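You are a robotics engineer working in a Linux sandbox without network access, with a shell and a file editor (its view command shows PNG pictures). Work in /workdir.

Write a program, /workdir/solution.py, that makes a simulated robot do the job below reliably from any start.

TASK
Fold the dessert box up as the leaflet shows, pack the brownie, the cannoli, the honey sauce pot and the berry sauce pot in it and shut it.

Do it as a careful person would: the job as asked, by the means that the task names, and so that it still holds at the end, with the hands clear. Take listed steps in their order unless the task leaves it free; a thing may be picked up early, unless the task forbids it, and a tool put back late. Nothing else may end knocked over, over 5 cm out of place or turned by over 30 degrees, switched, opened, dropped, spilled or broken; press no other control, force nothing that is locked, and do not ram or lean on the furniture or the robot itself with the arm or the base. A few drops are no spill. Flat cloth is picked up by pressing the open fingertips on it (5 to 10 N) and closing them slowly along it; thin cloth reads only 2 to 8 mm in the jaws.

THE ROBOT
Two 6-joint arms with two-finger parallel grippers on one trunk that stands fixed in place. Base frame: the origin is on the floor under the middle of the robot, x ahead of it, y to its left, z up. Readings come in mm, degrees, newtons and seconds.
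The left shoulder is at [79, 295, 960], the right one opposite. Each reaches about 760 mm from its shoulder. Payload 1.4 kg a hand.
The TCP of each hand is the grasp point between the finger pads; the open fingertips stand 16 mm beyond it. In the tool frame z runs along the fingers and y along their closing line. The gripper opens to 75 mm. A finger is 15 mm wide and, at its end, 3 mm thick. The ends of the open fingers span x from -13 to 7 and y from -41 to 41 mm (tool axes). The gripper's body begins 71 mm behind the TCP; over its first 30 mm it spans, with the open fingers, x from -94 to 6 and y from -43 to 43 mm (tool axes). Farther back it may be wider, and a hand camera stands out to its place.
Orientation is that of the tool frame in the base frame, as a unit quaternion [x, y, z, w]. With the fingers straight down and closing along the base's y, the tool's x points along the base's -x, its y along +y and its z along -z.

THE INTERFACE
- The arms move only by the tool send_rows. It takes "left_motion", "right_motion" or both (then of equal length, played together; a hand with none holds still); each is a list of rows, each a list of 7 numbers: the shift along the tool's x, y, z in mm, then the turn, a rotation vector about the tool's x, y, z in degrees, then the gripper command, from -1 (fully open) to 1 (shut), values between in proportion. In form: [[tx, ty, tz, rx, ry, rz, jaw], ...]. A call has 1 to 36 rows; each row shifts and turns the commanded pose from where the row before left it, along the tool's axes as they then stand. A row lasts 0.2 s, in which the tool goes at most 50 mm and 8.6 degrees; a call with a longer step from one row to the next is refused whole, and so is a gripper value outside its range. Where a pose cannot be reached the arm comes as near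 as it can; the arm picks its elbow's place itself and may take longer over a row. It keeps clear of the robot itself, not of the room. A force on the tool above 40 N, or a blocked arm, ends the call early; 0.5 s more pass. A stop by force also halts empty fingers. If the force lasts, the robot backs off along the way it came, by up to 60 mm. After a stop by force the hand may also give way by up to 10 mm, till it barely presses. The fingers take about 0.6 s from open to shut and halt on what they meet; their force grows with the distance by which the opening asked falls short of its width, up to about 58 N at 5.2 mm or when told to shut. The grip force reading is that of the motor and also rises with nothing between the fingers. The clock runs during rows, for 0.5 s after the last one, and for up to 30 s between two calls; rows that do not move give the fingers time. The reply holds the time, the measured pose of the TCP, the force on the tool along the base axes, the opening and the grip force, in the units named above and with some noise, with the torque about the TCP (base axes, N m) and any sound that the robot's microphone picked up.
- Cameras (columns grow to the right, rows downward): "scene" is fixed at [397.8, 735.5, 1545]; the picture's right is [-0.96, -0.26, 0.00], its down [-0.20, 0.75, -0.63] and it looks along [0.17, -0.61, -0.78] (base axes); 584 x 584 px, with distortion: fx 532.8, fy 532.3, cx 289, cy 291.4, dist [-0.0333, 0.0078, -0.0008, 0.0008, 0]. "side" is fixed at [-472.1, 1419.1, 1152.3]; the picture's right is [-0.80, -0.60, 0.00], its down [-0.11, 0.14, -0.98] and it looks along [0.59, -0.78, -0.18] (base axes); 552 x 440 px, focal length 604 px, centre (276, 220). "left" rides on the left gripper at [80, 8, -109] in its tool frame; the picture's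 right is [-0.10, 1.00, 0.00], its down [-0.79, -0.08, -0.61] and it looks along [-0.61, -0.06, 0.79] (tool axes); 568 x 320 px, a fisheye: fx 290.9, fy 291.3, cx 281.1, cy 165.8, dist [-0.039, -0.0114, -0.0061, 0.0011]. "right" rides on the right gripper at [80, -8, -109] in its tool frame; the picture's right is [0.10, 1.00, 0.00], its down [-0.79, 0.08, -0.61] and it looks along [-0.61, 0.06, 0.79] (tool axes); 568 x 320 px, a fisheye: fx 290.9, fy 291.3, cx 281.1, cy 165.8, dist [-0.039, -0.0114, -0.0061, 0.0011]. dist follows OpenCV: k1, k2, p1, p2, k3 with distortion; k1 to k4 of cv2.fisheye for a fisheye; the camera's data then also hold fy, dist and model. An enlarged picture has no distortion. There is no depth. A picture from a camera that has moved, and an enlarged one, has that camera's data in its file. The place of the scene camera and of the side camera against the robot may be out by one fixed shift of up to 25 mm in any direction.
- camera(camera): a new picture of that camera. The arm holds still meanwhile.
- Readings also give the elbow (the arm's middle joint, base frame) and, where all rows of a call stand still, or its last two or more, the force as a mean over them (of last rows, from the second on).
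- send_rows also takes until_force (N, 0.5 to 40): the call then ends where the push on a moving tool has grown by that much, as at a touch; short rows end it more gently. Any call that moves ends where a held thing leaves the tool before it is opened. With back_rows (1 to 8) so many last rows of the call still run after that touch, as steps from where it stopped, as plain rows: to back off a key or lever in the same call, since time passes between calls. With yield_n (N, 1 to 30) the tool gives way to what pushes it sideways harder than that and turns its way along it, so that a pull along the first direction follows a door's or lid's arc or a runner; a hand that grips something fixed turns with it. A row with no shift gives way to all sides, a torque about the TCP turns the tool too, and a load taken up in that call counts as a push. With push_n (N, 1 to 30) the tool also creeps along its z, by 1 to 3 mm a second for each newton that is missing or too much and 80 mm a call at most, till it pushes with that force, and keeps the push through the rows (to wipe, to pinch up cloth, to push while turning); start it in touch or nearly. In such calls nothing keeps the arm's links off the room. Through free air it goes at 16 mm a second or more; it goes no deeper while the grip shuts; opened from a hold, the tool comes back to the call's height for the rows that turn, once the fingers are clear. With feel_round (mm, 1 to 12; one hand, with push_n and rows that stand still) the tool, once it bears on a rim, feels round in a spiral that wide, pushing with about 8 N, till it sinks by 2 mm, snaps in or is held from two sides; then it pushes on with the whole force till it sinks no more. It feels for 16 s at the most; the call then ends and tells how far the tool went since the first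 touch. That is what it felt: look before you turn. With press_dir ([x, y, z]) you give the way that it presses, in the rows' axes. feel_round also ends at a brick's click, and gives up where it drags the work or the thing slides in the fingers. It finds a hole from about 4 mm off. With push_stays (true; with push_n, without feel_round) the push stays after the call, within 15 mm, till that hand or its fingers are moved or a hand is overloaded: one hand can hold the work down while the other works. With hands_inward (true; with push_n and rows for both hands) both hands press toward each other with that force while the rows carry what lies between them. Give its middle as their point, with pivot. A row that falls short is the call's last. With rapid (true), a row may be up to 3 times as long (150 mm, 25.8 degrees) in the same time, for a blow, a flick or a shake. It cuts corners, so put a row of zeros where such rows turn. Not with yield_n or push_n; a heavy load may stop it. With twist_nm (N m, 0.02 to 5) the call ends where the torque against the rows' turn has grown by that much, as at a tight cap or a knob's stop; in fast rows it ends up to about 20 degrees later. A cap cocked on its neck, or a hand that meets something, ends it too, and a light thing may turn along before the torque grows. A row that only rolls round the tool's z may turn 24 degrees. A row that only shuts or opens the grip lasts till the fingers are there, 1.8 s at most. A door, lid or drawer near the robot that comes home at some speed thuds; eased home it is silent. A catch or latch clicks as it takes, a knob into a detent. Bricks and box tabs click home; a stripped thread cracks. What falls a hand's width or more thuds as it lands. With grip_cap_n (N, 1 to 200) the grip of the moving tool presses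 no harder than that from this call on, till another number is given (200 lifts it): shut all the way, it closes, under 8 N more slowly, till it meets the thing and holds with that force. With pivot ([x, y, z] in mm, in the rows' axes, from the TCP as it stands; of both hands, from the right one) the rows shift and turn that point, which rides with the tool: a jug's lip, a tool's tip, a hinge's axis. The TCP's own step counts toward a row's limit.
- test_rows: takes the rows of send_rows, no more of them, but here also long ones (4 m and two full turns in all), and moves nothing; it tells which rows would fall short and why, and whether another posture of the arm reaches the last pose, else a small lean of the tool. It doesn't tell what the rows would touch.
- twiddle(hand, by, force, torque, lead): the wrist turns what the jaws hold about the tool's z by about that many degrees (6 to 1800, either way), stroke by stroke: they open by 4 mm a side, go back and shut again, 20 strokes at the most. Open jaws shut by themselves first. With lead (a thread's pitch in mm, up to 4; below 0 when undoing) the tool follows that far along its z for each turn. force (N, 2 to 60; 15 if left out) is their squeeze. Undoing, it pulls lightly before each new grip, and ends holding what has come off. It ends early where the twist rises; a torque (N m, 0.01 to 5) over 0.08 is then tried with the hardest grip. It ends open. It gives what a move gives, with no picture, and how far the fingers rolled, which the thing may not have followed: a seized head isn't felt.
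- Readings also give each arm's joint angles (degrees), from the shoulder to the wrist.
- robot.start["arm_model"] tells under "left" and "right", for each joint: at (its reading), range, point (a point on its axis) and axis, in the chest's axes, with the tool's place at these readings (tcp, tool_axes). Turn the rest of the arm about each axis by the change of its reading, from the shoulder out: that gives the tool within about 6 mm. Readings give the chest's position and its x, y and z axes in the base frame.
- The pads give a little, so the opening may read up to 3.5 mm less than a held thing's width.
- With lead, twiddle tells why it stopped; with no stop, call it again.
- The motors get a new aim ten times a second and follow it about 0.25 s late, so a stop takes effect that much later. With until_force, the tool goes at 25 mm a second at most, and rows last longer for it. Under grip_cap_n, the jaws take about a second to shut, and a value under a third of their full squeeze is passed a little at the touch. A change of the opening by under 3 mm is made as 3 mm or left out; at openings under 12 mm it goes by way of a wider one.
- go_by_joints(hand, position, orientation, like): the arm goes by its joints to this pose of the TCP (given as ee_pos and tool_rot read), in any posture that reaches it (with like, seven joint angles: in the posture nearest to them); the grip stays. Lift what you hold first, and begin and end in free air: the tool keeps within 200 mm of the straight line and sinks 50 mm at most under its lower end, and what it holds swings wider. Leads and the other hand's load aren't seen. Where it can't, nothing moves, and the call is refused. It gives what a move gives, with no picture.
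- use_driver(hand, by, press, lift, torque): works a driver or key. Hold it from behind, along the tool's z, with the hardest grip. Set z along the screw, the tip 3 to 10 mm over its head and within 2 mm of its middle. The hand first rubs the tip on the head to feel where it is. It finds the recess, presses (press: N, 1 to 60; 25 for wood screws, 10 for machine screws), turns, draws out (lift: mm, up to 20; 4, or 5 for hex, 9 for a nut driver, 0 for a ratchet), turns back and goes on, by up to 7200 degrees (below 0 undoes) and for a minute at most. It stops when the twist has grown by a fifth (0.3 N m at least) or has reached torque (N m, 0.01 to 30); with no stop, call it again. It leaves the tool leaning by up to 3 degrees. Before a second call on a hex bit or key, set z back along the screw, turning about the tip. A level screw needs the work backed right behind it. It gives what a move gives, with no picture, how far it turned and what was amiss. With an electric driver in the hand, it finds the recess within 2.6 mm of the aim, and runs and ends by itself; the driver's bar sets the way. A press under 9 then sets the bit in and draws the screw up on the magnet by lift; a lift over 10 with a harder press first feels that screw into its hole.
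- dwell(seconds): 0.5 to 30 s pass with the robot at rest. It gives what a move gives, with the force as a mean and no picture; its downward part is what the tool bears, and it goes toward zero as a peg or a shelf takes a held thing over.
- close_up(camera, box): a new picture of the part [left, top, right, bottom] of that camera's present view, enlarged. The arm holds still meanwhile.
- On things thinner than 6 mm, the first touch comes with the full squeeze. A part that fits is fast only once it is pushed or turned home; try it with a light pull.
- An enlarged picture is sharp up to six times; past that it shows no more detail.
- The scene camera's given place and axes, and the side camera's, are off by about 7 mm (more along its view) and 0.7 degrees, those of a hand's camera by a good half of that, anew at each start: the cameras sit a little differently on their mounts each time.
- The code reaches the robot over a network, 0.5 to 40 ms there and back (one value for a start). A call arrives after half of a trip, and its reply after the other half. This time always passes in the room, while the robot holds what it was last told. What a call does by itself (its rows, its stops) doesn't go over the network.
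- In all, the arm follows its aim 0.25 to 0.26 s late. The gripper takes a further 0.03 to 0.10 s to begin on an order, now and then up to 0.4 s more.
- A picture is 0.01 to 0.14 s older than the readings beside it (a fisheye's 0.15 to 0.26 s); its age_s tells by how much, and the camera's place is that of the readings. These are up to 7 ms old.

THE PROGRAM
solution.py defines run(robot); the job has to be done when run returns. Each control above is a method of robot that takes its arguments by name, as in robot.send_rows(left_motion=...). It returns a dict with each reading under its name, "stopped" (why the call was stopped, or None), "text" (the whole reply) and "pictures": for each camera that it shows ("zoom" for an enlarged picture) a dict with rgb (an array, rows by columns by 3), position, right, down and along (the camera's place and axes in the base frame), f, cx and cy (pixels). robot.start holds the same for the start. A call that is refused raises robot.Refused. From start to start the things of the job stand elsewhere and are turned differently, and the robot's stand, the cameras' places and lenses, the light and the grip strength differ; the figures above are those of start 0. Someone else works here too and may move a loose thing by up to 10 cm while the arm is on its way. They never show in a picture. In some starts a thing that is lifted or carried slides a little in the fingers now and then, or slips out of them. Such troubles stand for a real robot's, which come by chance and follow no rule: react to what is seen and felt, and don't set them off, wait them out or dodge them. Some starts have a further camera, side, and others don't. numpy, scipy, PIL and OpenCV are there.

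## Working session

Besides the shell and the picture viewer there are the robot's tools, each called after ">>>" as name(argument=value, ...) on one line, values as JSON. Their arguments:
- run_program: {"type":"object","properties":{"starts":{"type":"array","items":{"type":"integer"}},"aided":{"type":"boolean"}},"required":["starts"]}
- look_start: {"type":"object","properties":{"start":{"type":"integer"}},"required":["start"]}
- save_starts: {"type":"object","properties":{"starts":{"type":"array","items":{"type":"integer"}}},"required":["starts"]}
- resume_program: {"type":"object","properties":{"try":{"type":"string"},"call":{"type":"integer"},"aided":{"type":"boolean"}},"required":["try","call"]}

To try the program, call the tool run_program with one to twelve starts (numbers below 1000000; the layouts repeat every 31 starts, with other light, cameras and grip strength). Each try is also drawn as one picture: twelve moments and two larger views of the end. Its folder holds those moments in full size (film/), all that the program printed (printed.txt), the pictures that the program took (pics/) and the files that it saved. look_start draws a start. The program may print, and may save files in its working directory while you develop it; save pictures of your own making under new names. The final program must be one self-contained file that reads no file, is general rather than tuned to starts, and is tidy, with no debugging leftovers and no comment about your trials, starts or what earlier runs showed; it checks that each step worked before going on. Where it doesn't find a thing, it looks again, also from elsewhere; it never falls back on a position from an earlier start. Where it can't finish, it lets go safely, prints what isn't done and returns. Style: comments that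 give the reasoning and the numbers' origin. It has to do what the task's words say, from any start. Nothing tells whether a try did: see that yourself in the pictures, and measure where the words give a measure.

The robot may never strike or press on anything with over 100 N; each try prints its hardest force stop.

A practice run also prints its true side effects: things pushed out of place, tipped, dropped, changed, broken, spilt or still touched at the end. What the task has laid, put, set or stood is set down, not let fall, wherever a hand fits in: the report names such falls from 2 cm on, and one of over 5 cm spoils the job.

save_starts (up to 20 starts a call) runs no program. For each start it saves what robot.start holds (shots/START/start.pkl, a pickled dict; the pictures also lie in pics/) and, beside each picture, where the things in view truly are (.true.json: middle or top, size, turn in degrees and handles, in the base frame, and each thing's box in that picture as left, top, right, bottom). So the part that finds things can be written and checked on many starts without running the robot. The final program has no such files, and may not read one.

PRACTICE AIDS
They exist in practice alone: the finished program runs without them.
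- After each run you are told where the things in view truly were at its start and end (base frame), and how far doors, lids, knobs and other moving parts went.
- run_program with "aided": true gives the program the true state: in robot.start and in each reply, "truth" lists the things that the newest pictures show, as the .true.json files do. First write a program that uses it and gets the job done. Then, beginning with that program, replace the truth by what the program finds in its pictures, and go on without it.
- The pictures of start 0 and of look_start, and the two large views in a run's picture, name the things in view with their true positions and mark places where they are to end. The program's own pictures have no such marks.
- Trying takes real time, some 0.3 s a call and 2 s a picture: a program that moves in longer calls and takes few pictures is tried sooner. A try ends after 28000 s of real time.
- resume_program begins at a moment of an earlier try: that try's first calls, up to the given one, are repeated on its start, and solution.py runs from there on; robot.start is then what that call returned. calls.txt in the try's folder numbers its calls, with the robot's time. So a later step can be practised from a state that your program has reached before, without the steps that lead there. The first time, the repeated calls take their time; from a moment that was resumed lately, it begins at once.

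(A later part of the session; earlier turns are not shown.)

```bash
cd /workdir; ls; ls dev; cat dev/c0_core.py
```

```text
__pycache__
dev
mk.sh
pics
runs
shots
solution.py
start0
an1.py
an2.py
an3.py
an4.py
an5.py
an6.py
an7.py
base.py
c0_core.py
c1_flat.py
c2_box.py
c3_plan.py
cal14.pkl
cal17.pkl
cal19.pkl
cal21.pkl
cal25.pkl
ck
dbg.py
e1.py
e10.py
e11.py
e12.py
e13.py
e14.py
e15.py
e16.py
e17.py
e18.py
e19.py
e2.py
e20.py
e21.py
e22.py
e23.py
e24.py
e25.py
e26.py
e27.py
e28.py
e29.py
e3.py
e30.py
e31.py
e32.py
e4.py
e5.py
e6.py
e7.py
e8.py
e9.py
env.py
fake.py
fit19.pkl
fit25.pkl
kin.py
lf.py
lg.py
lock
rect.py
x_tools.py
import re
from itertools import product

import cv2
import numpy as np
from scipy.ndimage import map_coordinates
from scipy.optimize import least_squares
from scipy.sparse.csgraph import dijkstra
from scipy.spatial.distance import cdist

X, Y, Z = np.eye(3)
TABLE = 740.0      # height of the table top; the hands are calibrated against what lies on it
CARD = 2.8         # thickness of the board


class Failed(Exception):
    """A step could not be brought to its end."""


# ---------------------------------------------------------------- geometry

def unit(v):
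    v = np.asarray(v, float)
    return v / np.linalg.norm(v)


def cross(a, b):
    a, b = np.asarray(a, float), np.asarray(b, float)
    return a[..., [1, 2, 0]] * b[..., [2, 0, 1]] - a[..., [2, 0, 1]] * b[..., [1, 2, 0]]


def turn(w):
    """Rotation matrix of a rotation vector in degrees."""
    return cv2.Rodrigues(np.radians(np.asarray(w, float)))[0]


def rot(axis, deg):
    return turn(unit(axis) * deg)


def rotvec(R):
    """Rotation vector in degrees of a rotation matrix."""
    v = np.array([R[2, 1] - R[1, 2], R[0, 2] - R[2, 0], R[1, 0] - R[0, 1]]) / 2
    s, c = np.sqrt(v @ v), (np.trace(R) - 1) / 2
    if s < 1e-6:
        return np.degrees(v if c > 0 else cv2.Rodrigues(R)[0].ravel())
    return np.degrees(v * np.arctan2(s, c) / s)


def from_quat(q):
    x, y, z, w = unit(q)
    return np.array([[1 - 2 * (y * y + z * z), 2 * (x * y - z * w), 2 * (x * z + y * w)],
                     [2 * (x * y + z * w), 1 - 2 * (x * x + z * z), 2 * (y * z - x * w)],
                     [2 * (x * z - y * w), 2 * (y * z + x * w), 1 - 2 * (x * x + y * y)]])


def axes(z, x):
    """Tool orientation with the fingers along z and their straight edge towards x."""
    z, x = unit(z), np.asarray(x, float)
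    x = unit(x - z * (x @ z))
    return np.column_stack([x, cross(z, x), z])


def sin(deg):
    return np.sin(np.radians(deg))


def cos(deg):
    return np.cos(np.radians(deg))


def azimuth(v):
    return np.degrees(np.arctan2(v[1], v[0]))


DOWN = axes(-Z, -X)


# ---------------------------------------------------------------- arms

JOINTS = [0, 1, 3, 4, 5, 6]     # the readings list seven joints, of which the third is fixed
TIP = 16.0                      # the fingertips stand this far beyond the TCP
# A joint rests short of its aim by friction / stiffness (degrees); the aim leads it by as much.
SLACK = np.array([0.3, 1.6, 0.95, 1.2, 0.95, 1.0])
# Stiffness of the joints (N m / rad), from how far they give under a known push.
STIFF = np.array([80, 80, 80, 10, 10, 10.0])
MOST_LEAD = 15  # degrees; from about 20 on the robot takes the arm for blocked
FLEX = 0.1      # the links give by this share more, which the motors' readings do not show
# Unknown errors of an arm and their likely size: six joint zeros (degrees), shift (mm) and turn
# of the whole arm against the table, shift and turn of the camera on its mount.
ERRORS = np.array([2, 2, 2, 3, 3, 3, 15, 15, 10, .7, .7, 2, 3, 3, 3, .4, .4, .4])


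class Arm:
    """Kinematics of one arm. Poses are those of the point midway between the fingertips."""

    def __init__(self, name, start):
        self.name = name
        model = start['arm_model'][name]
        chest, origin = np.array(start['chest axes']).T, np.array(start['chest position'])
        self.at = np.array(model['at'])[JOINTS]
        self.limits = np.array(model['range'])[JOINTS]
        self.points = np.array(model['point'])[JOINTS] @ chest.T + origin
        self.axes = np.array([unit(chest @ a) for a in np.array(model['axis'])[JOINTS]])
        tool = chest @ np.array(model['tool_axes']).T
        self.R0 = axes(tool[:, 2], tool[:, 0])
        self.p0 = chest @ model['tcp'] + origin + TIP * self.R0[:, 2]
        self.errors = np.zeros(len(ERRORS))
        self.read(start)
        camera, (p, R) = View(start['pictures'][name]), self.reading
        self.mount = R.T @ (camera.p - p), R.T @ camera.R
        self.aim = self.reading         # the commanded pose, which the rows shift and turn
        self.goal = self.q.copy()       # where the joints are meant to be
        self.way = np.zeros(6)          # the way each joint last went
        self.trim = np.zeros(6)         # what the readings have shown to be missing in the aim
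        self.force = np.zeros(6)
        self.gap = self.width
        self.lost = False               # whether the robot has changed the commanded pose

    def read(self, reply):
        R = from_quat(reply[self.name + '_tool_rot'])
        self.reading = np.array(reply[self.name + '_ee_pos']) + TIP * R[:, 2], R
        self.q = np.array(reply[self.name + '_joint angles'], float)[JOINTS]
        self.width = reply[self.name + '_grip_width']
        self.felt = np.array(reply[self.name + '_force'])

    def chain(self, q):
        """Pose as the robot reckons it, with each joint's place and axis."""
        R, t = np.eye(3), np.zeros(3)
        P, A = np.zeros((6, 3)), np.zeros((6, 3))
        for i in range(6):
            P[i], A[i] = R @ self.points[i] + t, R @ self.axes[i]
            R = R @ turn(self.axes[i] * (q[i] - self.at[i]))
            t = P[i] - R @ self.points[i]
        return R @ self.p0 + t, R @ self.R0, P, A

    def true(self, q, errors=None):
        """The same with the calibrated errors put in."""
        e = self.errors if errors is None else errors
        p, R, P, A = self.chain(q + e[:6])
        W, middle = turn(e[9:12]), np.array([400, 100, TABLE])
        shift = middle + e[6:9] - W @ middle
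        return W @ p + shift, W @ R, P @ W.T + shift, A @ W.T

    def pose(self):
        return self.true(self.q - FLEX * self.lead(self.q, self.force))[:2]

    def missing(self):
        """The further force that would bring the fingertips from where they are to their goal."""
        p, _, P, A = self.true(self.goal)
        J = cross(A, p - P).T
        return np.linalg.solve(J / (1000 * STIFF) @ J.T + 0.3 * np.eye(3), p - self.pose()[0])

    def solve(self, p, R, q, errors=None):
        """Joint readings that put the fingertips at (p, R), or None if out of range."""
        q = np.array(q, float)
        for _ in range(25):
            p0, R0, P, A = self.true(q, errors)
            miss = np.r_[p - p0, 200 * np.radians(rotvec(R @ R0.T))]
            if np.abs(miss).max() < 0.05:
                return q
            J = np.vstack([cross(A, p0 - P).T, 200 * A.T])
            step = np.degrees(np.linalg.solve(J.T @ J + 25 * np.eye(6), J.T @ miss))
            q = np.clip(q + step * min(1, 25 / np.abs(step).max()), *self.limits.T)
        return None

    def room(self, q):
        """Degrees left to the nearest joint limit; the stretched elbow counts as one."""
        return min((q - self.limits[:, 0]).min(), (self.limits[:, 1] - q).min(), q[2] - 22)

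    def lead(self, q, force):
        """How far the aim must lie beyond the joints for the fingertips to exert this force (N) and
        moment (N mm)."""
        p, _, P, A = self.true(q)
        return np.degrees((cross(A, p - P) @ force[:3] + A @ force[3:]) / 1000 / STIFF)

    def trace(self, path, speed):
        """Joint goals, one for each row, through the poses (p, R[, gap[, force]]) of a path."""
        q, gap, force = self.goal, self.gap, self.force
        p, R = self.true(q)[:2]
        steps = []
        for pose in path:
            p1, R1 = np.asarray(pose[0], float), pose[1]
            gap1 = gap if len(pose) < 3 or pose[2] is None else pose[2]
            force1 = np.r_[pose[3] if len(pose) > 3 else [], np.zeros(6)][:6]
            w = rotvec(R1 @ R.T)
            n = int(np.ceil(max(np.linalg.norm(p1 - p) / (0.2 * speed), np.linalg.norm(w) / min(7, speed / 12),
                                np.linalg.norm((force1 - force)[:3]) / 5, 1e-6)))
            for t in np.arange(1, n + 1) / n:
                q = self.solve(p + t * (p1 - p), turn(t * w) @ R, q)
                if q is None:
                    raise Failed('the %s arm does not reach %s' % (self.name, np.round(p1)))
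                steps.append((q, gap1, force + t * (force1 - force)))
            p, R, gap, force = p1, R1, gap1, force1
        return steps

    def rows(self, steps):
        """Rows that lead the joints to these goals against their friction."""
        rows = []
        for q, gap, force in steps:
            change = q - self.goal
            way = np.where(np.abs(change) > 0.08, np.sign(change), self.way)
            self.trim[way != self.way] = 0
            self.goal, self.way, self.gap, self.force = q, way, gap, force
            lead = (1 + FLEX) * self.lead(q, force)
            aim = q + way * SLACK + self.trim + lead * min(1, MOST_LEAD / (np.linalg.norm(lead) + 1e-6))
            p1, R1 = self.chain(np.clip(aim, self.limits[:, 0] + 2, self.limits[:, 1] - 2))[:2]
            p, R = self.aim
            shift, w = (p1 - TIP * R1[:, 2]) - (p - TIP * R[:, 2]), rotvec(R.T @ R1)
            n = int(np.ceil(max(np.linalg.norm(shift) / 49, np.linalg.norm(w) / 8.5, 1e-6)))
            for i in range(n):
                rows.append([float(v) for v in (*(R @ turn(w * i / n)).T @ shift / n, *w / n,
                                                np.clip(1 - gap / 37.5, -1, 1))])
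            self.aim = p1, R1
        return rows


class Rig:
    """The robot: moves the arms along paths and takes pictures."""

    def __init__(self, robot):
        self.robot = robot
        self.left, self.right = Arm('left', robot.start), Arm('right', robot.start)
        self.arms = (self.left, self.right)
        self.reply = robot.start
        self.clicks = 0
        self.sliding = True     # whether card may leave the jaws without that ending a move

    def other(self, arm):
        return self.right if arm is self.left else self.left

    def send(self, steps, **options):
        """Play steps (joint goals, gap, force) for the arms given. False if the robot stopped them."""
        count = max(map(len, steps.values()))
        steps = {arm: s + s[-1:] * (count - len(s)) for arm, s in steps.items()}
        done = resumed = 0
        while done < count:
            rows, index = {arm: [] for arm in steps}, []
            while done + len(set(index)) < count and len(index) < 32:
                i = done + len(set(index))
                new = {arm: arm.rows([s[i]]) for arm, s in steps.items()}
                most = max(map(len, new.values()))
                for arm, r in new.items():
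                    rows[arm] += r + [[0.0] * 6 + r[-1][6:]] * (most - len(r))
                index += [i] * most
            before = {arm: arm.reading for arm in self.arms}
            self.reply = self.robot.send_rows(**{a.name + '_motion': r for a, r in rows.items()}, **options)
            text, stopped = self.reply['text'], self.reply['stopped']
            self.clicks += text.count('click')
            note(self)
            for arm in self.arms:
                arm.read(self.reply)
            done = index[-1] + 1
            short = [arm for arm in rows if arm.name + ' hand out of reach' in text]
            if not stopped and not short:
                continue
            meant = {arm: (arm.goal, arm.gap, arm.force) for arm in self.arms}
            for arm in self.arms if stopped else short:     # the measured pose has become the commanded one
                arm.aim, arm.goal, arm.lost = arm.reading if arm in rows else before[arm], arm.q.copy(), True
                arm.way, arm.trim, arm.force = np.zeros(6), np.zeros(6), np.zeros(6)
            row = re.search(r'row (\d+).*left the tool', stopped or '')
            if not (row and self.sliding and resumed < 4):
                return False
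            # Go on from that row; the stop has let both hands go slack, so build their forces up anew.
            done = min(index[min(int(row[1]), len(index)) - 1], count - 1)
            steps = {**{arm: [m] * count for arm, m in meant.items() if m[2].any()}, **steps}
            n = int(max(np.linalg.norm(s[done][2][:3]) for s in steps.values()) / 4) + 1
            steps = {arm: [(*s[done][:2], s[done][2] * (i + 1) / n) for i in range(n)] + s[done + 1:]
                     for arm, s in steps.items()}
            count, done, resumed = n + count - done - 1, 0, resumed + 1
        return True

    def regain(self, arm):
        """Command the pose that the hand has, so that the commanded pose is known again."""
        reply, name = self.reply, arm.name
        try:
            self.reply = self.robot.go_by_joints(hand=name, position=reply[name + '_ee_pos'],
                                                 orientation=reply[name + '_tool_rot'],
                                                 like=reply[name + '_joint angles'])
        except self.robot.Refused:
            return
        arm.aim, arm.goal, arm.way, arm.lost = arm.reading, arm.q.copy(), np.zeros(6), False
        arm.read(self.reply)

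    def move(self, paths, speed=200, wait=0, **options):
        """Play a path for each of the arms given; wait adds rows at rest."""
        steps = {arm: arm.trace(path, speed) for arm, path in paths.items()}
        return self.send({arm: s + s[-1:] * wait for arm, s in steps.items()}, **options)

    def push(self, arm, paths, speed=100, most=26):
        """Play paths against a spring: each makes up for the force that the last one lacked."""
        extra = np.zeros(6)
        for path in paths:
            path = [(p, R, gap, force + extra) for p, R, gap, force in path]
            path = [(p, R, gap, force * min(1, most / (np.linalg.norm(force[:3]) + 1e-6))) for p, R, gap, force in path]
            if not self.move({arm: path}, speed):
                return False
            extra[:3] += 0.7 * arm.missing()
            trace(arm, extra)
        return True

    def swing(self, arm, goals, gap=None, wait=0):
        """Go through these joint readings in straight lines in joint space."""
        line = [arm.goal]
        for q in goals:
            n = 1
            while True:     # as few rows as keep each within the robot's limits
                leg = [line[-1] + (q - line[-1]) * t for t in np.arange(n + 1) / n]
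                poses = [arm.chain(v)[:2] for v in leg]
                worst = max(max(np.linalg.norm(b[0] - a[0]) / 45, np.linalg.norm(rotvec(b[1] @ a[1].T)) / 8)
                            for a, b in zip(poses, poses[1:]))
                if worst <= 1:
                    break
                n = max(n + 1, int(n * worst))
            line += leg[1:]
        gap = arm.gap if gap is None else gap
        return self.send({arm: [(v, gap, np.zeros(6)) for v in line[1:] + line[-1:] * wait]})

    def settle(self, arms, within=1.5, rounds=3):
        """Work the joints that rest off their goal closer to it. Only for hands in free air."""
        for _ in range(rounds):
            off = [a for a in arms if np.linalg.norm(a.true(a.goal)[0] - a.pose()[0]) > within]
            if not off:
                return
            for arm in off:
                miss = arm.goal - arm.q
                way = np.where(np.abs(miss) > 0.15, np.sign(miss), arm.way)
                arm.trim = np.clip(np.where(way == arm.way, arm.trim + 0.8 * miss, 0), -1.5, 1.5)
                arm.way = way
            self.send({a: [(a.goal, a.gap, a.force)] for a in off})

    def look(self, arm):
        """A picture from this hand's camera, with what is needed to place it."""
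        return hand_view(arm, self.robot.camera(camera=arm.name)['pictures'][arm.name])


# ---------------------------------------------------------------- cameras

class View:
    """A picture with the place of its camera; the columns of R are right, down and along."""

    def __init__(self, picture):
        self.rgb = picture['rgb']
        self.p = np.array(picture['position'], float)
        self.R = np.column_stack([picture[k] for k in ('right', 'down', 'along')]).astype(float)
        self.f = np.array([picture['f'], picture.get('fy', picture['f'])])
        self.centre = np.array([picture['cx'], picture['cy']])
        self.dist = picture.get('dist')
        self.fisheye = picture.get('model') == 'fisheye'
        self.smooth = cv2.GaussianBlur(self.rgb.astype(np.float32), (0, 0), 0.7)

    def project(self, points, place=None):
        p, R = place or (self.p, self.R)
        x, y, z = np.moveaxis((points - p) @ R, -1, 0)
        k = self.dist
        if self.fisheye:
            r = np.hypot(x, y) + 1e-9
            t = np.arctan2(r, z)
            t2 = np.minimum(t, 1.3) ** 2
            s = t * (1 + t2 * (k[0] + t2 * (k[1] + t2 * (k[2] + t2 * k[3])))) / r
            a, b = x * s, y * s
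        else:
            z = np.maximum(z, 1e-3)
            a, b = x / z, y / z
            if k is not None:
                r2 = np.minimum(a * a + b * b, 1.5)
                g = 1 + r2 * (k[0] + r2 * (k[1] + r2 * k[4]))
                a, b = (a * g + 2 * k[2] * a * b + k[3] * (r2 + 2 * a * a),
                        b * g + k[2] * (r2 + 2 * b * b) + 2 * k[3] * a * b)
        return np.stack([a, b], -1) * self.f + self.centre

    def inside(self, pixels, margin=3):
        size = np.array(self.rgb.shape[1::-1])
        return ((pixels > margin) & (pixels < size - 1 - margin)).all(-1)

    def colours(self, pixels):
        return np.stack([map_coordinates(self.smooth[..., k], [pixels[..., 1], pixels[..., 0]], order=1)
                         for k in range(3)], -1)


def hand_view(arm, picture):
    view = View(picture)
    R = view.R @ arm.mount[1].T      # the camera's given place tells where the hand was read to be
    view.arm, view.q = arm, arm.solve(view.p - R @ arm.mount[0], R, arm.q, np.zeros(len(ERRORS)))
    if view.q is None:
        view.q = arm.q.copy()
    view.p, view.R = camera_place(view, arm.errors)
    return view


def camera_place(view, errors):
    p, R = view.arm.true(view.q, errors)[:2]
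    return p + R @ (view.arm.mount[0] + errors[12:15]), R @ turn(errors[15:18]) @ view.arm.mount[1]


# ---------------------------------------------------------------- clearance

def hand_balls(gap, side):
    """Balls (x, y, z, radius) that fill the hand, from the fingertips, in tool axes."""
    balls = []
    for s in (-1, 1):
        y = gap / 2
        balls += [(x, s * (y + dy), z, r) for x, dy, z, r in (
            (4, 2, -2, 2.5), (-3, 2, -2, 2.5), (3, 3, -14, 4), (-14, 3, -14, 4), (1, 5, -30, 6), (-13, 5, -30, 6),
            (-27, 5, -30, 6), (-1, 9, -47, 8), (-21, 9, -47, 8), (-41, 9, -47, 8),
            (-5, 14, -67, 12), (-31, 14, -67, 12), (-57, 14, -69, 12), (-84, 14, -74, 10))]
        balls += [(x, s * 30, -93, 15) for x in (-8, -44, -80)]
    balls += [(-8, 0, -93, 15), (-88, 0, -103, 20), (-44, 0, -120, 31), (-44, 0, -155, 31),
              (10, 4 * side, -148, 7), (35, 5 * side, -146, 7), (60, 6 * side, -143, 7), (90, 8 * side, -138, 21)]
    return np.array(balls, float)


def arm_balls(arm, q, gap):
    """Centres and radii of balls that fill the hand, the wrist and the forearm."""
    p, R, P, A = arm.true(q)
    hand = hand_balls(gap, np.sign(arm.points[0, 1]))
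    wrist = P[4] + A[4] * ((P[5] - P[4]) @ A[4])     # where the last two axes meet
    link = [(wrist, 33), (wrist + 0.9 * (P[4] - wrist), 33), (P[3] + 12 * A[3], 35), (P[3] - 12 * A[3], 35)]
    link += [(P[3] + t * (P[2] - P[3]), 32) for t in (0.25, 0.5, 0.75)] + [(P[2], 50)]
    return (np.vstack([hand[:, :3] @ R.T + p, [c for c, _ in link]]), np.r_[hand[:, 3], [r for _, r in link]])


def between(a, b):
    """Least distance between two sets of balls."""
    return (np.linalg.norm(a[0][:, None] - b[0], axis=2) - a[1][:, None] - b[1]).min()
```

```bash
cd /workdir; cat dev/c2_box.py dev/c3_plan.py dev/dbg.py dev/x_tools.py; cat mk.sh
```

```text
# ---------------------------------------------------------------- the box as it is folded

SIDES = {'left': 1, 'right': -1}


def mirrored(half):
    return half + [(x, -y) for x, y in half[::-1]]


# Each panel: its parent, a point of its crease, the way it lies from there, its outline when flat.
PANELS = {'floor': (None, None, None, mirrored([(-64, 103), (64, 103)])),
          'front': ('floor', (-64, 0), -X, mirrored([(-129.5, 100), (-64, 100)])),
          'back': ('floor', (64, 0), X, mirrored([(64, 100), (128, 100)])),
          'lid': ('back', (128, 0), X, mirrored([(128, 92.5), (254, 92.5)])),
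          'flap': ('lid', (254, 0), X, mirrored([(254, 88), (292, 88), (314.8, 65.3)]))}
for name, s in SIDES.items():
    ear = [(68, 100), (70.3, 160.8), (112.4, 160.8), (126.5, 135.6), (127.7, 100)]
    for key, parent, crease, outline in (
            ('front ear', 'front', 100, [(-x, y) for x, y in ear]), ('back ear', 'back', 100, ear),
            ('outer', 'floor', 103, [(-66, 103), (-66, 168), (66, 168), (66, 103)]),
            ('top', name + ' outer', 168, [(-62, 168), (-62, 175), (62, 175), (62, 168)]),
            ('inner', name + ' top', 175, [(-61.4, 175), (-59.4, 239.4), (59.4, 239.4), (61.4, 175)]),
            ('wing', 'lid', 92, [(133, 92), (139.6, 111.9), (151.5, 125.7), (185.1, 148), (226.7, 148), (249, 92)])):
        PANELS[name + ' ' + key] = parent, (0, s * crease), s * Y, [(x, s * y) for x, y in outline]


class Box(Place):
    """The box: its place and the angle of each crease (0 flat, 90 folded)."""

    def __init__(self, x, y, yaw, angles=None):
        super().__init__(x, y, yaw)
        self.angles = dict(angles or dict.fromkeys(PANELS, 0.0))

    def folded(self, angles):
        return Box(*self.xya, {**self.angles, **angles})

    def frame(self, name):
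        """Turn and shift that take a point of the flat blank to its place on this panel."""
        parent, crease, outward, _ = PANELS[name]
        if parent is None:
            return self.R, self.p
        R, t = self.frame(parent)
        crease, fold = np.array([*crease, CARD / 2]), rot(cross(outward, Z), self.angles[name])
        return R @ fold, t + R @ (crease - fold @ crease)

    def on(self, name, point):
        R, t = self.frame(name)
        return np.asarray(point, float) @ R.T + t

    def pose(self, point, R, gap, finger=None, force=(0, 0, 0), jaw=None):
        """A step of a path, from the box frame: the point is that of the fingertip that lies
        towards `finger` (else the middle), which presses with `force`."""
        point, force = np.asarray(point, float), np.asarray(force, float)
        offset = np.zeros(3) if finger is None else R[:, 1] * np.sign(R[:, 1] @ finger) * gap / 2
        return (self(point - offset), self.R @ R, gap if jaw is None else jaw,
                np.r_[self.R @ force, self.R @ cross(offset, force)])

    def tip(self, arm, finger=None):
        """Where that fingertip is read to be, in the box frame."""
        p, R = arm.pose()
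        side = 0 if finger is None else np.sign(R[:, 1] @ self.R @ finger)
        return self.local(p + side * R[:, 1] * arm.width / 2)

    def distance(self, points, names):
        """Distance of each point from the nearest of these panels."""
        best = np.full(len(points), np.inf)
        for name in names:
            R, t = self.frame(name)
            flat, a = (points - t) @ R, np.array(PANELS[name][3], float)
            edge, to = np.roll(a, -1, 0) - a, flat[:, None, :2] - a
            along = np.clip((to * edge).sum(2) / (edge * edge).sum(1), 0, 1)
            beside = np.linalg.norm(to - along[..., None] * edge, axis=2).min(1)
            side = edge[:, 0] * to[..., 1] - edge[:, 1] * to[..., 0]
            beside[(side >= 0).all(1) | (side <= 0).all(1)] = 0
            best = np.minimum(best, np.hypot(beside, flat[:, 2] - CARD / 2) - CARD / 2)
        return best


# ---------------------------------------------------------------- planning

ARM_GAP = 22     # the robot's own check between the arms is this much wider than my balls at worst


class Sweep:
    """All the balls of an arm along its way, given as (joint readings, gap, ...) steps."""

    def __init__(self, arm, steps):
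        balls = [arm_balls(arm, step[0], step[1]) for step in steps]
        self.centres, self.radii = np.vstack([b[0] for b in balls]), np.concatenate([b[1] for b in balls])
        self.room = min(arm.room(step[0]) for step in steps)

    def to_arm(self, other):
        return (cdist(self.centres, other.centres) - self.radii[:, None] - other.radii).min() - ARM_GAP

    def to_box(self, boxes, panels=PANELS, thicker=0):
        """Clearance from these panels; balls up to radius `thicker` (the fingers' ends) may touch."""
        use = self.radii > thicker
        return min((box.distance(self.centres[use], panels) - self.radii[use]).min() for box in boxes)

    def to_room(self, above=0):
        """Clearance of the hand's body from the table, and of all from the robot's shelf."""
        x, _, z = self.centres.T
        shelf = np.hypot(np.maximum(x - 160, 0), np.maximum(np.abs(z - 832) - 33, 0)) - 12
        table = np.where((self.radii > 9) | (above > 0), z - TABLE - above, np.inf)
        return (np.minimum(shelf, table) - self.radii).min()


def resting(arm):
    return Sweep(arm, [(arm.goal, arm.gap)])


def reach(arm, p, R):
    """Joint readings for a pose, or None."""
    away = p - arm.points[0]
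    for roll in (50, -50):
        seed = np.array([0, 30, 85, 60, 90, roll], float)
        seed[0] = arm.at[0] + np.sign(arm.axes[0, 2]) * (azimuth(away) - azimuth(arm.points[3] - arm.points[0]))
        q = arm.solve(p, R, seed)
        if q is not None:
            return q


def follow(arm, path):
    """Steps (joint readings, gap) at the poses of a path, or None where one is out of reach."""
    steps = []
    for p, R, gap, *_ in path:
        q = arm.solve(p, R, steps[-1][0]) if steps else reach(arm, p, R)
        if q is None:
            return None
        steps.append((q, max(gap, 0)))
    return steps


def travel(rig, arm, pose, box, gap=None):
    """Bring a hand through free air to a pose, round the box and the other arm."""
    gap = (pose[2] if len(pose) > 2 else arm.gap) if gap is None else gap
    q, idle = reach(arm, *pose[:2]), rig.other(arm)
    if q is None:
        raise Failed('the %s arm does not reach %s' % (arm.name, np.round(pose[0])))
    if not idle.force.any() and Sweep(arm, [(q, gap)]).to_arm(resting(idle)) < 10:
        park(rig, idle, box)
    other = resting(idle)
    if arm.lost:
        rig.regain(arm)

    def clearance(line):
        sweep = Sweep(arm, [(v, g) for v in line for g in {arm.gap, gap}])
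        return min(sweep.to_arm(other) + 15, sweep.to_box([box]), sweep.to_room(20) + 10)
    nodes = [arm.goal, q, reach(arm, *parked(arm))]
    for end in nodes[:2]:
        p, R = arm.true(end)[:2]
        home = unit((arm.points[0] - p) * [1, 1, 0])
        side = Y * np.sign(arm.points[0, 1])
        for shift in (-70 * R[:, 2], 70 * Z, 150 * Z, 100 * Z + 90 * home, 190 * Z + 90 * home, 100 * Z + 130 * side):
            nodes.append(arm.solve(p + shift, R, end))
    nodes = [n for n in nodes if n is not None]
    slack = [min(25, clearance([n])) for n in nodes]
    length = cdist(*[np.array(nodes) * [8, 7, 5, 3, 3, 2]] * 2)     # roughly mm at the hand
    cost, checked = length + 30, set()
    while True:     # shortest route; its legs are looked at only when they are wanted
        before = dijkstra(cost, indices=1, return_predecessors=True)[1]
        route = [0]
        while route[-1] != 1:
            route.append(before[route[-1]])
        legs = [leg for leg in zip(route, route[1:]) if leg not in checked]
        if not legs:
            break
        for i, j in legs:
            t = np.linspace(0, 1, int(length[i, j] / 25) + 3)[1:-1]
            wanted = np.interp(t, [0, 0.3, 0.7, 1], [slack[i] if i < 2 else 25, 22, 22, slack[j] if j < 2 else 25])
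            line = nodes[i] + t[:, None] * (nodes[j] - nodes[i])
            short = max(min(w, 22) - 3 - clearance([v]) for w, v in zip(wanted, line))
            cost[i, j] = cost[j, i] = length[i, j] + 30 + 100 * max(short, 0)
            checked |= {(i, j), (j, i)}
    rig.swing(arm, [nodes[i] for i in route[1:]], gap)


def park(rig, arm, box):
    if np.linalg.norm(arm.true(arm.goal)[0] - parked(arm)[0]) > 5:
        travel(rig, arm, parked(arm), box)


def leaning(towards, tilt, roll):
    """Tool orientation whose fingers point down and by `tilt` to this azimuth; unrolled, the
    camera is on the side that the fingers point away from."""
    return rot(Z, towards) @ rot(Y, -tilt) @ rot(Z, roll) @ DOWN


def plan_hold(arm, box, points, work, boxes):
    """The best way to press on the floor, at one of these points, clear of the other arm's work."""
    best = -np.inf, None, None
    for rank, point in enumerate(points):
        point = np.array([*point, CARD])
        heading = azimuth(box(point) - arm.points[0]) - box.xya[2]
        for tilt, aside, roll in product((15, 28, 40), (0, -35, 35), (0, -45, 45, -90, 90)):
            R = leaning(heading + aside, tilt, roll)
            q = reach(arm, *box.pose(point, R, 0)[:2])
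            if q is None:
                continue
            sweep = Sweep(arm, [(q, 0)])
            price = 1.5 * rank + tilt / 20 + abs(aside) / 35
            score = min(25, 2 * (sweep.room - 6), sweep.to_room())
            if score - price > best[0]:
                score = min(score, sweep.to_arm(work))
            if score - price > best[0]:
                score = min(score, sweep.to_box(boxes, list(PANELS)[1:], 4) + 10)
            if score - price > best[0] and arm.solve(box(point + [0, 0, 50]), box.R @ R, q) is not None:
                best = score - price, point, R
    return best


def hold(rig, arm, box, point, R, force=20):
    """Press the floor on the table with the shut fingers."""
    travel(rig, arm, box.pose(point + 45 * Z, R, 0), box)
    rig.move({arm: [box.pose(point + 14 * Z, R, 0)]}, 120)
    point = point - 0.8 * (box.tip(arm) - point) * [1, 1, 0]     # make up for what the soft joints missed
    press = force * unit(0.4 * R[:, 2] - 0.6 * Z)     # partly along the fingers, as the wrist is weak across them
    rig.move({arm: [box.pose(point, R, 0), box.pose(point, R, 0, None, press)]}, 70)


def lift_off(rig, arm, height=45):
    p, R = arm.true(arm.goal)[:2]
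    rig.move({arm: [(p, R), (p + height * Z, R)]}, 200)


import pickle, os, time, glob
np.set_printoptions(precision=1, suppress=True, linewidth=200)
SH={'front wall':'F','back wall':'B','right front ear':'rfe','left front ear':'lfe','right back ear':'rbe','left back ear':'lbe','right outer wall':'rO','left outer wall':'lO','right wall top':'rT','left wall top':'lT','right inner wall':'rI','left inner wall':'lI','lid':'lid','tuck flap':'tuck','right lid wing':'rw','left lid wing':'lw'}
LONG={'F':'front','B':'back','lid':'lid','tuck':'flap'}
for n in ('left','right'): LONG.update({n[0]+k:n+' '+v for k,v in dict(fe='front ear',be='back ear',O='outer',T='top',I='inner',w='wing').items()})
def angles(r): return {SH.get(t['name'][12:],t['name']):t['now'] for t in r.get('truth',[]) if 'now' in t}
def truth(r,thr=0.8,only=None):
    b=[t for t in r.get('truth',[]) if t['name']=='dessert box']
    if not b: return ''
    t=b[0]
    global _LB; cur='box(%d,%d,%d,y%d,t%s) '%(*t['centre'],t['yaw']+90,t['tilt']); out='' if cur==globals().get('_LB') and only else cur; _LB=cur
    return out+' '.join('%s=%.0f'%kv for kv in sorted(angles(r).items()) if abs(kv[1])>thr and (only is None or kv[0] in only))
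def montage(ims,name,cols=3,size=440):
    ims=[cv2.resize(i,(size,int(size*i.shape[0]/i.shape[1])),interpolation=cv2.INTER_AREA) for i in ims]
    H=max(i.shape[0] for i in ims); ims=[np.pad(i,((0,H-i.shape[0]),(0,0),(0,0))) for i in ims]
    for k,i in enumerate(ims): cv2.putText(i,str(k),(4,20),0,0.7,(255,255,0),2)
    cols=min(cols,len(ims))
    while len(ims)%cols: ims.append(np.zeros_like(ims[0]))
    cv2.imwrite(name+'.png',np.vstack([np.hstack(ims[i:i+cols]) for i in range(0,len(ims),cols)])[:,:,::-1])
def dzoom(robot,view,cam,pt,half):
    u=view.project(np.array([pt],float))[0]; h=half*view.f[0]/np.linalg.norm(np.array(pt)-view.p); H,W=view.rgb.shape[:2]
    r=robot.close_up(camera=cam,box=[float(max(0,u[0]-h)),float(max(0,u[1]-h)),float(min(W,u[0]+h)),float(min(H,u[1]+h))])
    return r['pictures']['zoom']
def startno():
    import re
    return int(re.findall(r'start(\d+)',os.getcwd())[-1])
class Count:
    def __init__(s,robot): s.r=robot; s.n=0; s.start=robot.start; s.Refused=robot.Refused
    def __getattr__(s,k):
        f=getattr(s.r,k)
        def g(**kw): s.n+=1; s.last=f(**kw); return s.last
        return g
LAB=None
class Lab:
    """stages with checkpoints; truth stands in for vision"""
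    def __init__(s,robot):
        global LAB; LAB=s
        s.robot=robot=Count(robot); s.ims=[]; s.done=None; s.only=None
        t=robot.start.get('time_s',0)
        if t>0.01:
            fs=sorted(glob.glob('/workdir/dev/ck/%d_*.pkl'%startno()),key=os.path.getmtime)
            fs=[f for f in fs if abs(float(f.split('_')[-1][:-4])-t)<0.6]
            ck=pickle.load(open(fs[-1],'rb')); s.start=ck['start']; cur=robot.start; robot.start=s.start; s.g=Rig(robot); s.g.reply=cur
            for a in s.g.arms: a.__dict__.update(ck[a.name]); a.read(cur)
            s.box=Box(*ck['xya'],ck['angles']); s.done=ck['done']; robot.n=ck['n']; s.mem=ck['mem']
        else:
            s.start=robot.start; s.g=Rig(robot); s.box=Box(0,0,0); s.sense(); s.mem={}
            cal='/workdir/dev/cal%d.pkl'%startno()
            s.g.move({a:[parked(a)] for a in s.g.arms},240)
            if os.path.exists(cal):
                for a in s.g.arms: a.errors=pickle.load(open(cal,'rb'))[a.name]
            else:
                for a in s.g.arms[::-1]: survey(s.g,a,s.box)
                pickle.dump({a.name:a.errors for a in s.g.arms},open(cal,'wb'))
        s.cams={c:View(s.start['pictures'][c]) for c in ('scene','side') if c in s.start['pictures']}
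    def sense(s):
        r=s.g.reply; b=[t for t in r['truth'] if t['name']=='dessert box'][0]
        s.box=Box(b['centre'][0],b['centre'][1],b['yaw']+90,{**s.box.angles,**{LONG[k]:v for k,v in angles(r).items()}})
        return s.box
    def mark(s,name):
        os.makedirs('/workdir/dev/ck',exist_ok=True); t=s.g.reply['time_s']
        if 'left_ee_pos' not in s.robot.last: s.g.reply=s.robot.dwell(seconds=0.5); t=s.g.reply['time_s']
        ck=dict(start=s.start,xya=s.box.xya,angles=s.box.angles,done=name,n=s.robot.n,mem=s.mem,**{a.name:{k:v for k,v in a.__dict__.items() if k!='views'} for a in s.g.arms})
        pickle.dump(ck,open('/workdir/dev/ck/%d_%s_%.1f.pkl'%(startno(),name,t),'wb')); print('## %s: call %d t %.1f'%(name,s.robot.n,t),truth(s.g.reply))
    def play(s,*stages):
        names=[f.__name__ for f in stages]
        for f in stages[names.index(s.done)+1 if s.done else 0:]:
            f(s); s.mark(f.__name__)
    def go(s,arm,path,tag=None,speed=150,finger=None,**kw):
        s.g.move({arm:path},speed,**kw)
        if tag is not None: s.rep(arm,tag,finger)
    def rep(s,arm,tag='',finger=None):
        r=s.g.reply
        print('%.0f'%r['time_s'],tag,arm.name[0],s.box.tip(arm,finger).round(),'F',(arm.felt@s.box.R).round(),'w',arm.width,truth(r,only=s.only))
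    def shot(s,p,half=150,cam='side'):
        if cam not in s.cams: cam='scene'
        s.ims.append(dzoom(s.robot,s.cams[cam],cam,s.box(p),half)['rgb']); montage(s.ims,'m')
LOG=[]; STRICT=True
def note(g):
    r=g.reply; LOG.append(dict(r={k:v for k,v in r.items() if k not in('pictures',)},aim={a.name:a.aim for a in g.arms},goal={a.name:a.goal for a in g.arms},force={a.name:a.force for a in g.arms})); pickle.dump(LOG,open('log.pkl','wb'))
    extra=[x for x in r['text'].split('\n') if not x.startswith(('left_','right_','chest','time_s','left joints','right joints','left_mean','right_mean','stops so far'))]
    if extra: print('  !!',r['time_s'],*extra)
    if STRICT and ('out of reach' in r['text'] or (r.get('stopped') and 'left the tool' not in r['stopped'])): raise SystemExit('stop')
def trace(arm,extra):
    L=LAB; print('%.0f'%L.g.reply['time_s'],'  push',L.box.tip(arm,getattr(L,'finger',None)).round(),'w%.0f'%arm.width,'e',((arm.pose()[0]-arm.true(arm.goal)[0])@L.box.R).round(),'f',(arm.force[:3]@L.box.R).round(),truth(L.g.reply,only=L.only))
def held(L,worker,path,boxes,points,H=20,first=True):
    g=L.g; holder=g.other(worker); steps=follow(worker,path); assert steps,'worker unreachable'
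    work=Sweep(worker,steps); t=time.time(); sc,pt,R=plan_hold(holder,L.box,points,work,boxes)
    print('hold',round(sc),pt,(R[:,2]*100).round(),(R[:,0]*100).round(),'work room',round(work.room),round(work.to_room()),'t',round(time.time()-t,1))
    if sc<-15: raise Failed('no hold')
    hold(g,holder,L.box,pt,R,H); L.rep(holder,'hold')
    if first: travel(g,worker,path[0],L.box)
def pick(arm,paths,other=None,boxes=None,panels=None,floor=-30):
    best=-np.inf,None
    for k,(price,path) in enumerate(paths):
        if 20-price<=best[0]: continue
        steps=follow(arm,path)
        if steps:
            sw=Sweep(arm,steps); parts=[2*(sw.room-6),sw.to_room()-5,sw.to_arm(other) if other else 99,sw.to_box(boxes,panels,4)+10 if boxes else 99]; sc=min(20,*parts)-price
            if sc>best[0]: best=sc,k,np.round(parts)
    print('pick',*best); assert best[1] is not None and best[0]>floor,'unreachable'
    return best[1]
def tool(out,tilt,side=1,aside=0,along=0):
    """fingers point inward (against out) by tilt, closing in that plane"""
    ax=cross(Z,out); return rot(Z,aside)@rot(ax,tilt)@rot(out,along)@axes(-Z,side*ax)
def real(): return 'FAKE' not in globals()
def carry(L,arm,to,y=40):
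    g=L.g; b=L.box; lean=b.angles['front']-90
    def path(R,b): 
        pt=np.array([-64,y,1.4])+rot(Y,lean)@[0,0,25]
        return [b.pose(pt-70*R[:,2],R,36),b.pose(pt,R,36)]+[Box(*(b.xya+t*(np.array(to)-b.xya))).pose(pt,R,3,jaw=0) for t in np.linspace(0,1,9)]
    opts=[(abs(a)/10,tool(-X,-lean,s,0,a)) for s in (1,-1) for a in (0,-15,15,-30,30)]
    R=opts[pick(arm,[(c,path(R,b)) for c,R in opts])][1]; P=path(R,b)
    park(g,g.other(arm),b); travel(g,arm,P[0],b); g.move({arm:P[1:2]},120); g.move({arm:P[2:3]},60,grip_cap_n=30,wait=3); L.rep(arm,'pinch')
    L.go(arm,P[3:],'drag',90,wait=1); p=P[-1][0]; R=P[-1][1]
    g.move({arm:[(p-2*R[:,2],R,36),(p-4*R[:,2],R,36),(p-6*R[:,2],R,36),(p-75*R[:,2],R,36)]},150); L.box=Box(*to,b.angles); L.sense()
def grip_pose(b,o,angle,r=30,gap=3,jaw=0,force=(0,0,0),T=None):
    """pinch of the front wall; T=(hinge point, rotation) tips the whole box"""
    k,along,y=o; W=rot(Y,angle-90); R=W@rot(X,along)@tool(-X,0,k)
    p=np.array([-64,y,1.4])+W@[0,0,30]-(r-30)*R[:,2]
    if T is not None: p,R=T[0]+T[1]@(p-T[0]),T[1]@R
    return b.pose(p,R,gap,None,force,jaw)
def grab(L,h,o):
    g=L.g; b=L.box; F=b.angles['front']
    travel(g,h,grip_pose(b,o,F,95,36,36),b); g.move({h:[grip_pose(b,o,F,30,36,36)]},120); g.move({h:[grip_pose(b,o,F)]},60,grip_cap_n=200,wait=3); L.rep(h,'pinch')
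def let_go(L,arm,gap=36,back=70):
    g=L.g; p,R=arm.true(arm.goal)[:2]; z=R[:,2]
    g.move({arm:[(p-z,R,gap),(p-2*z,R,gap),(p-3*z,R,gap),(p-4*z,R,gap),(p-back*z,R,gap)]},150)
#!/bin/bash
cd /workdir/dev; cat c[0-9]_*.py dbg.py x_tools.py "$@" > ../solution.py; python3 -m py_compile ../solution.py
```

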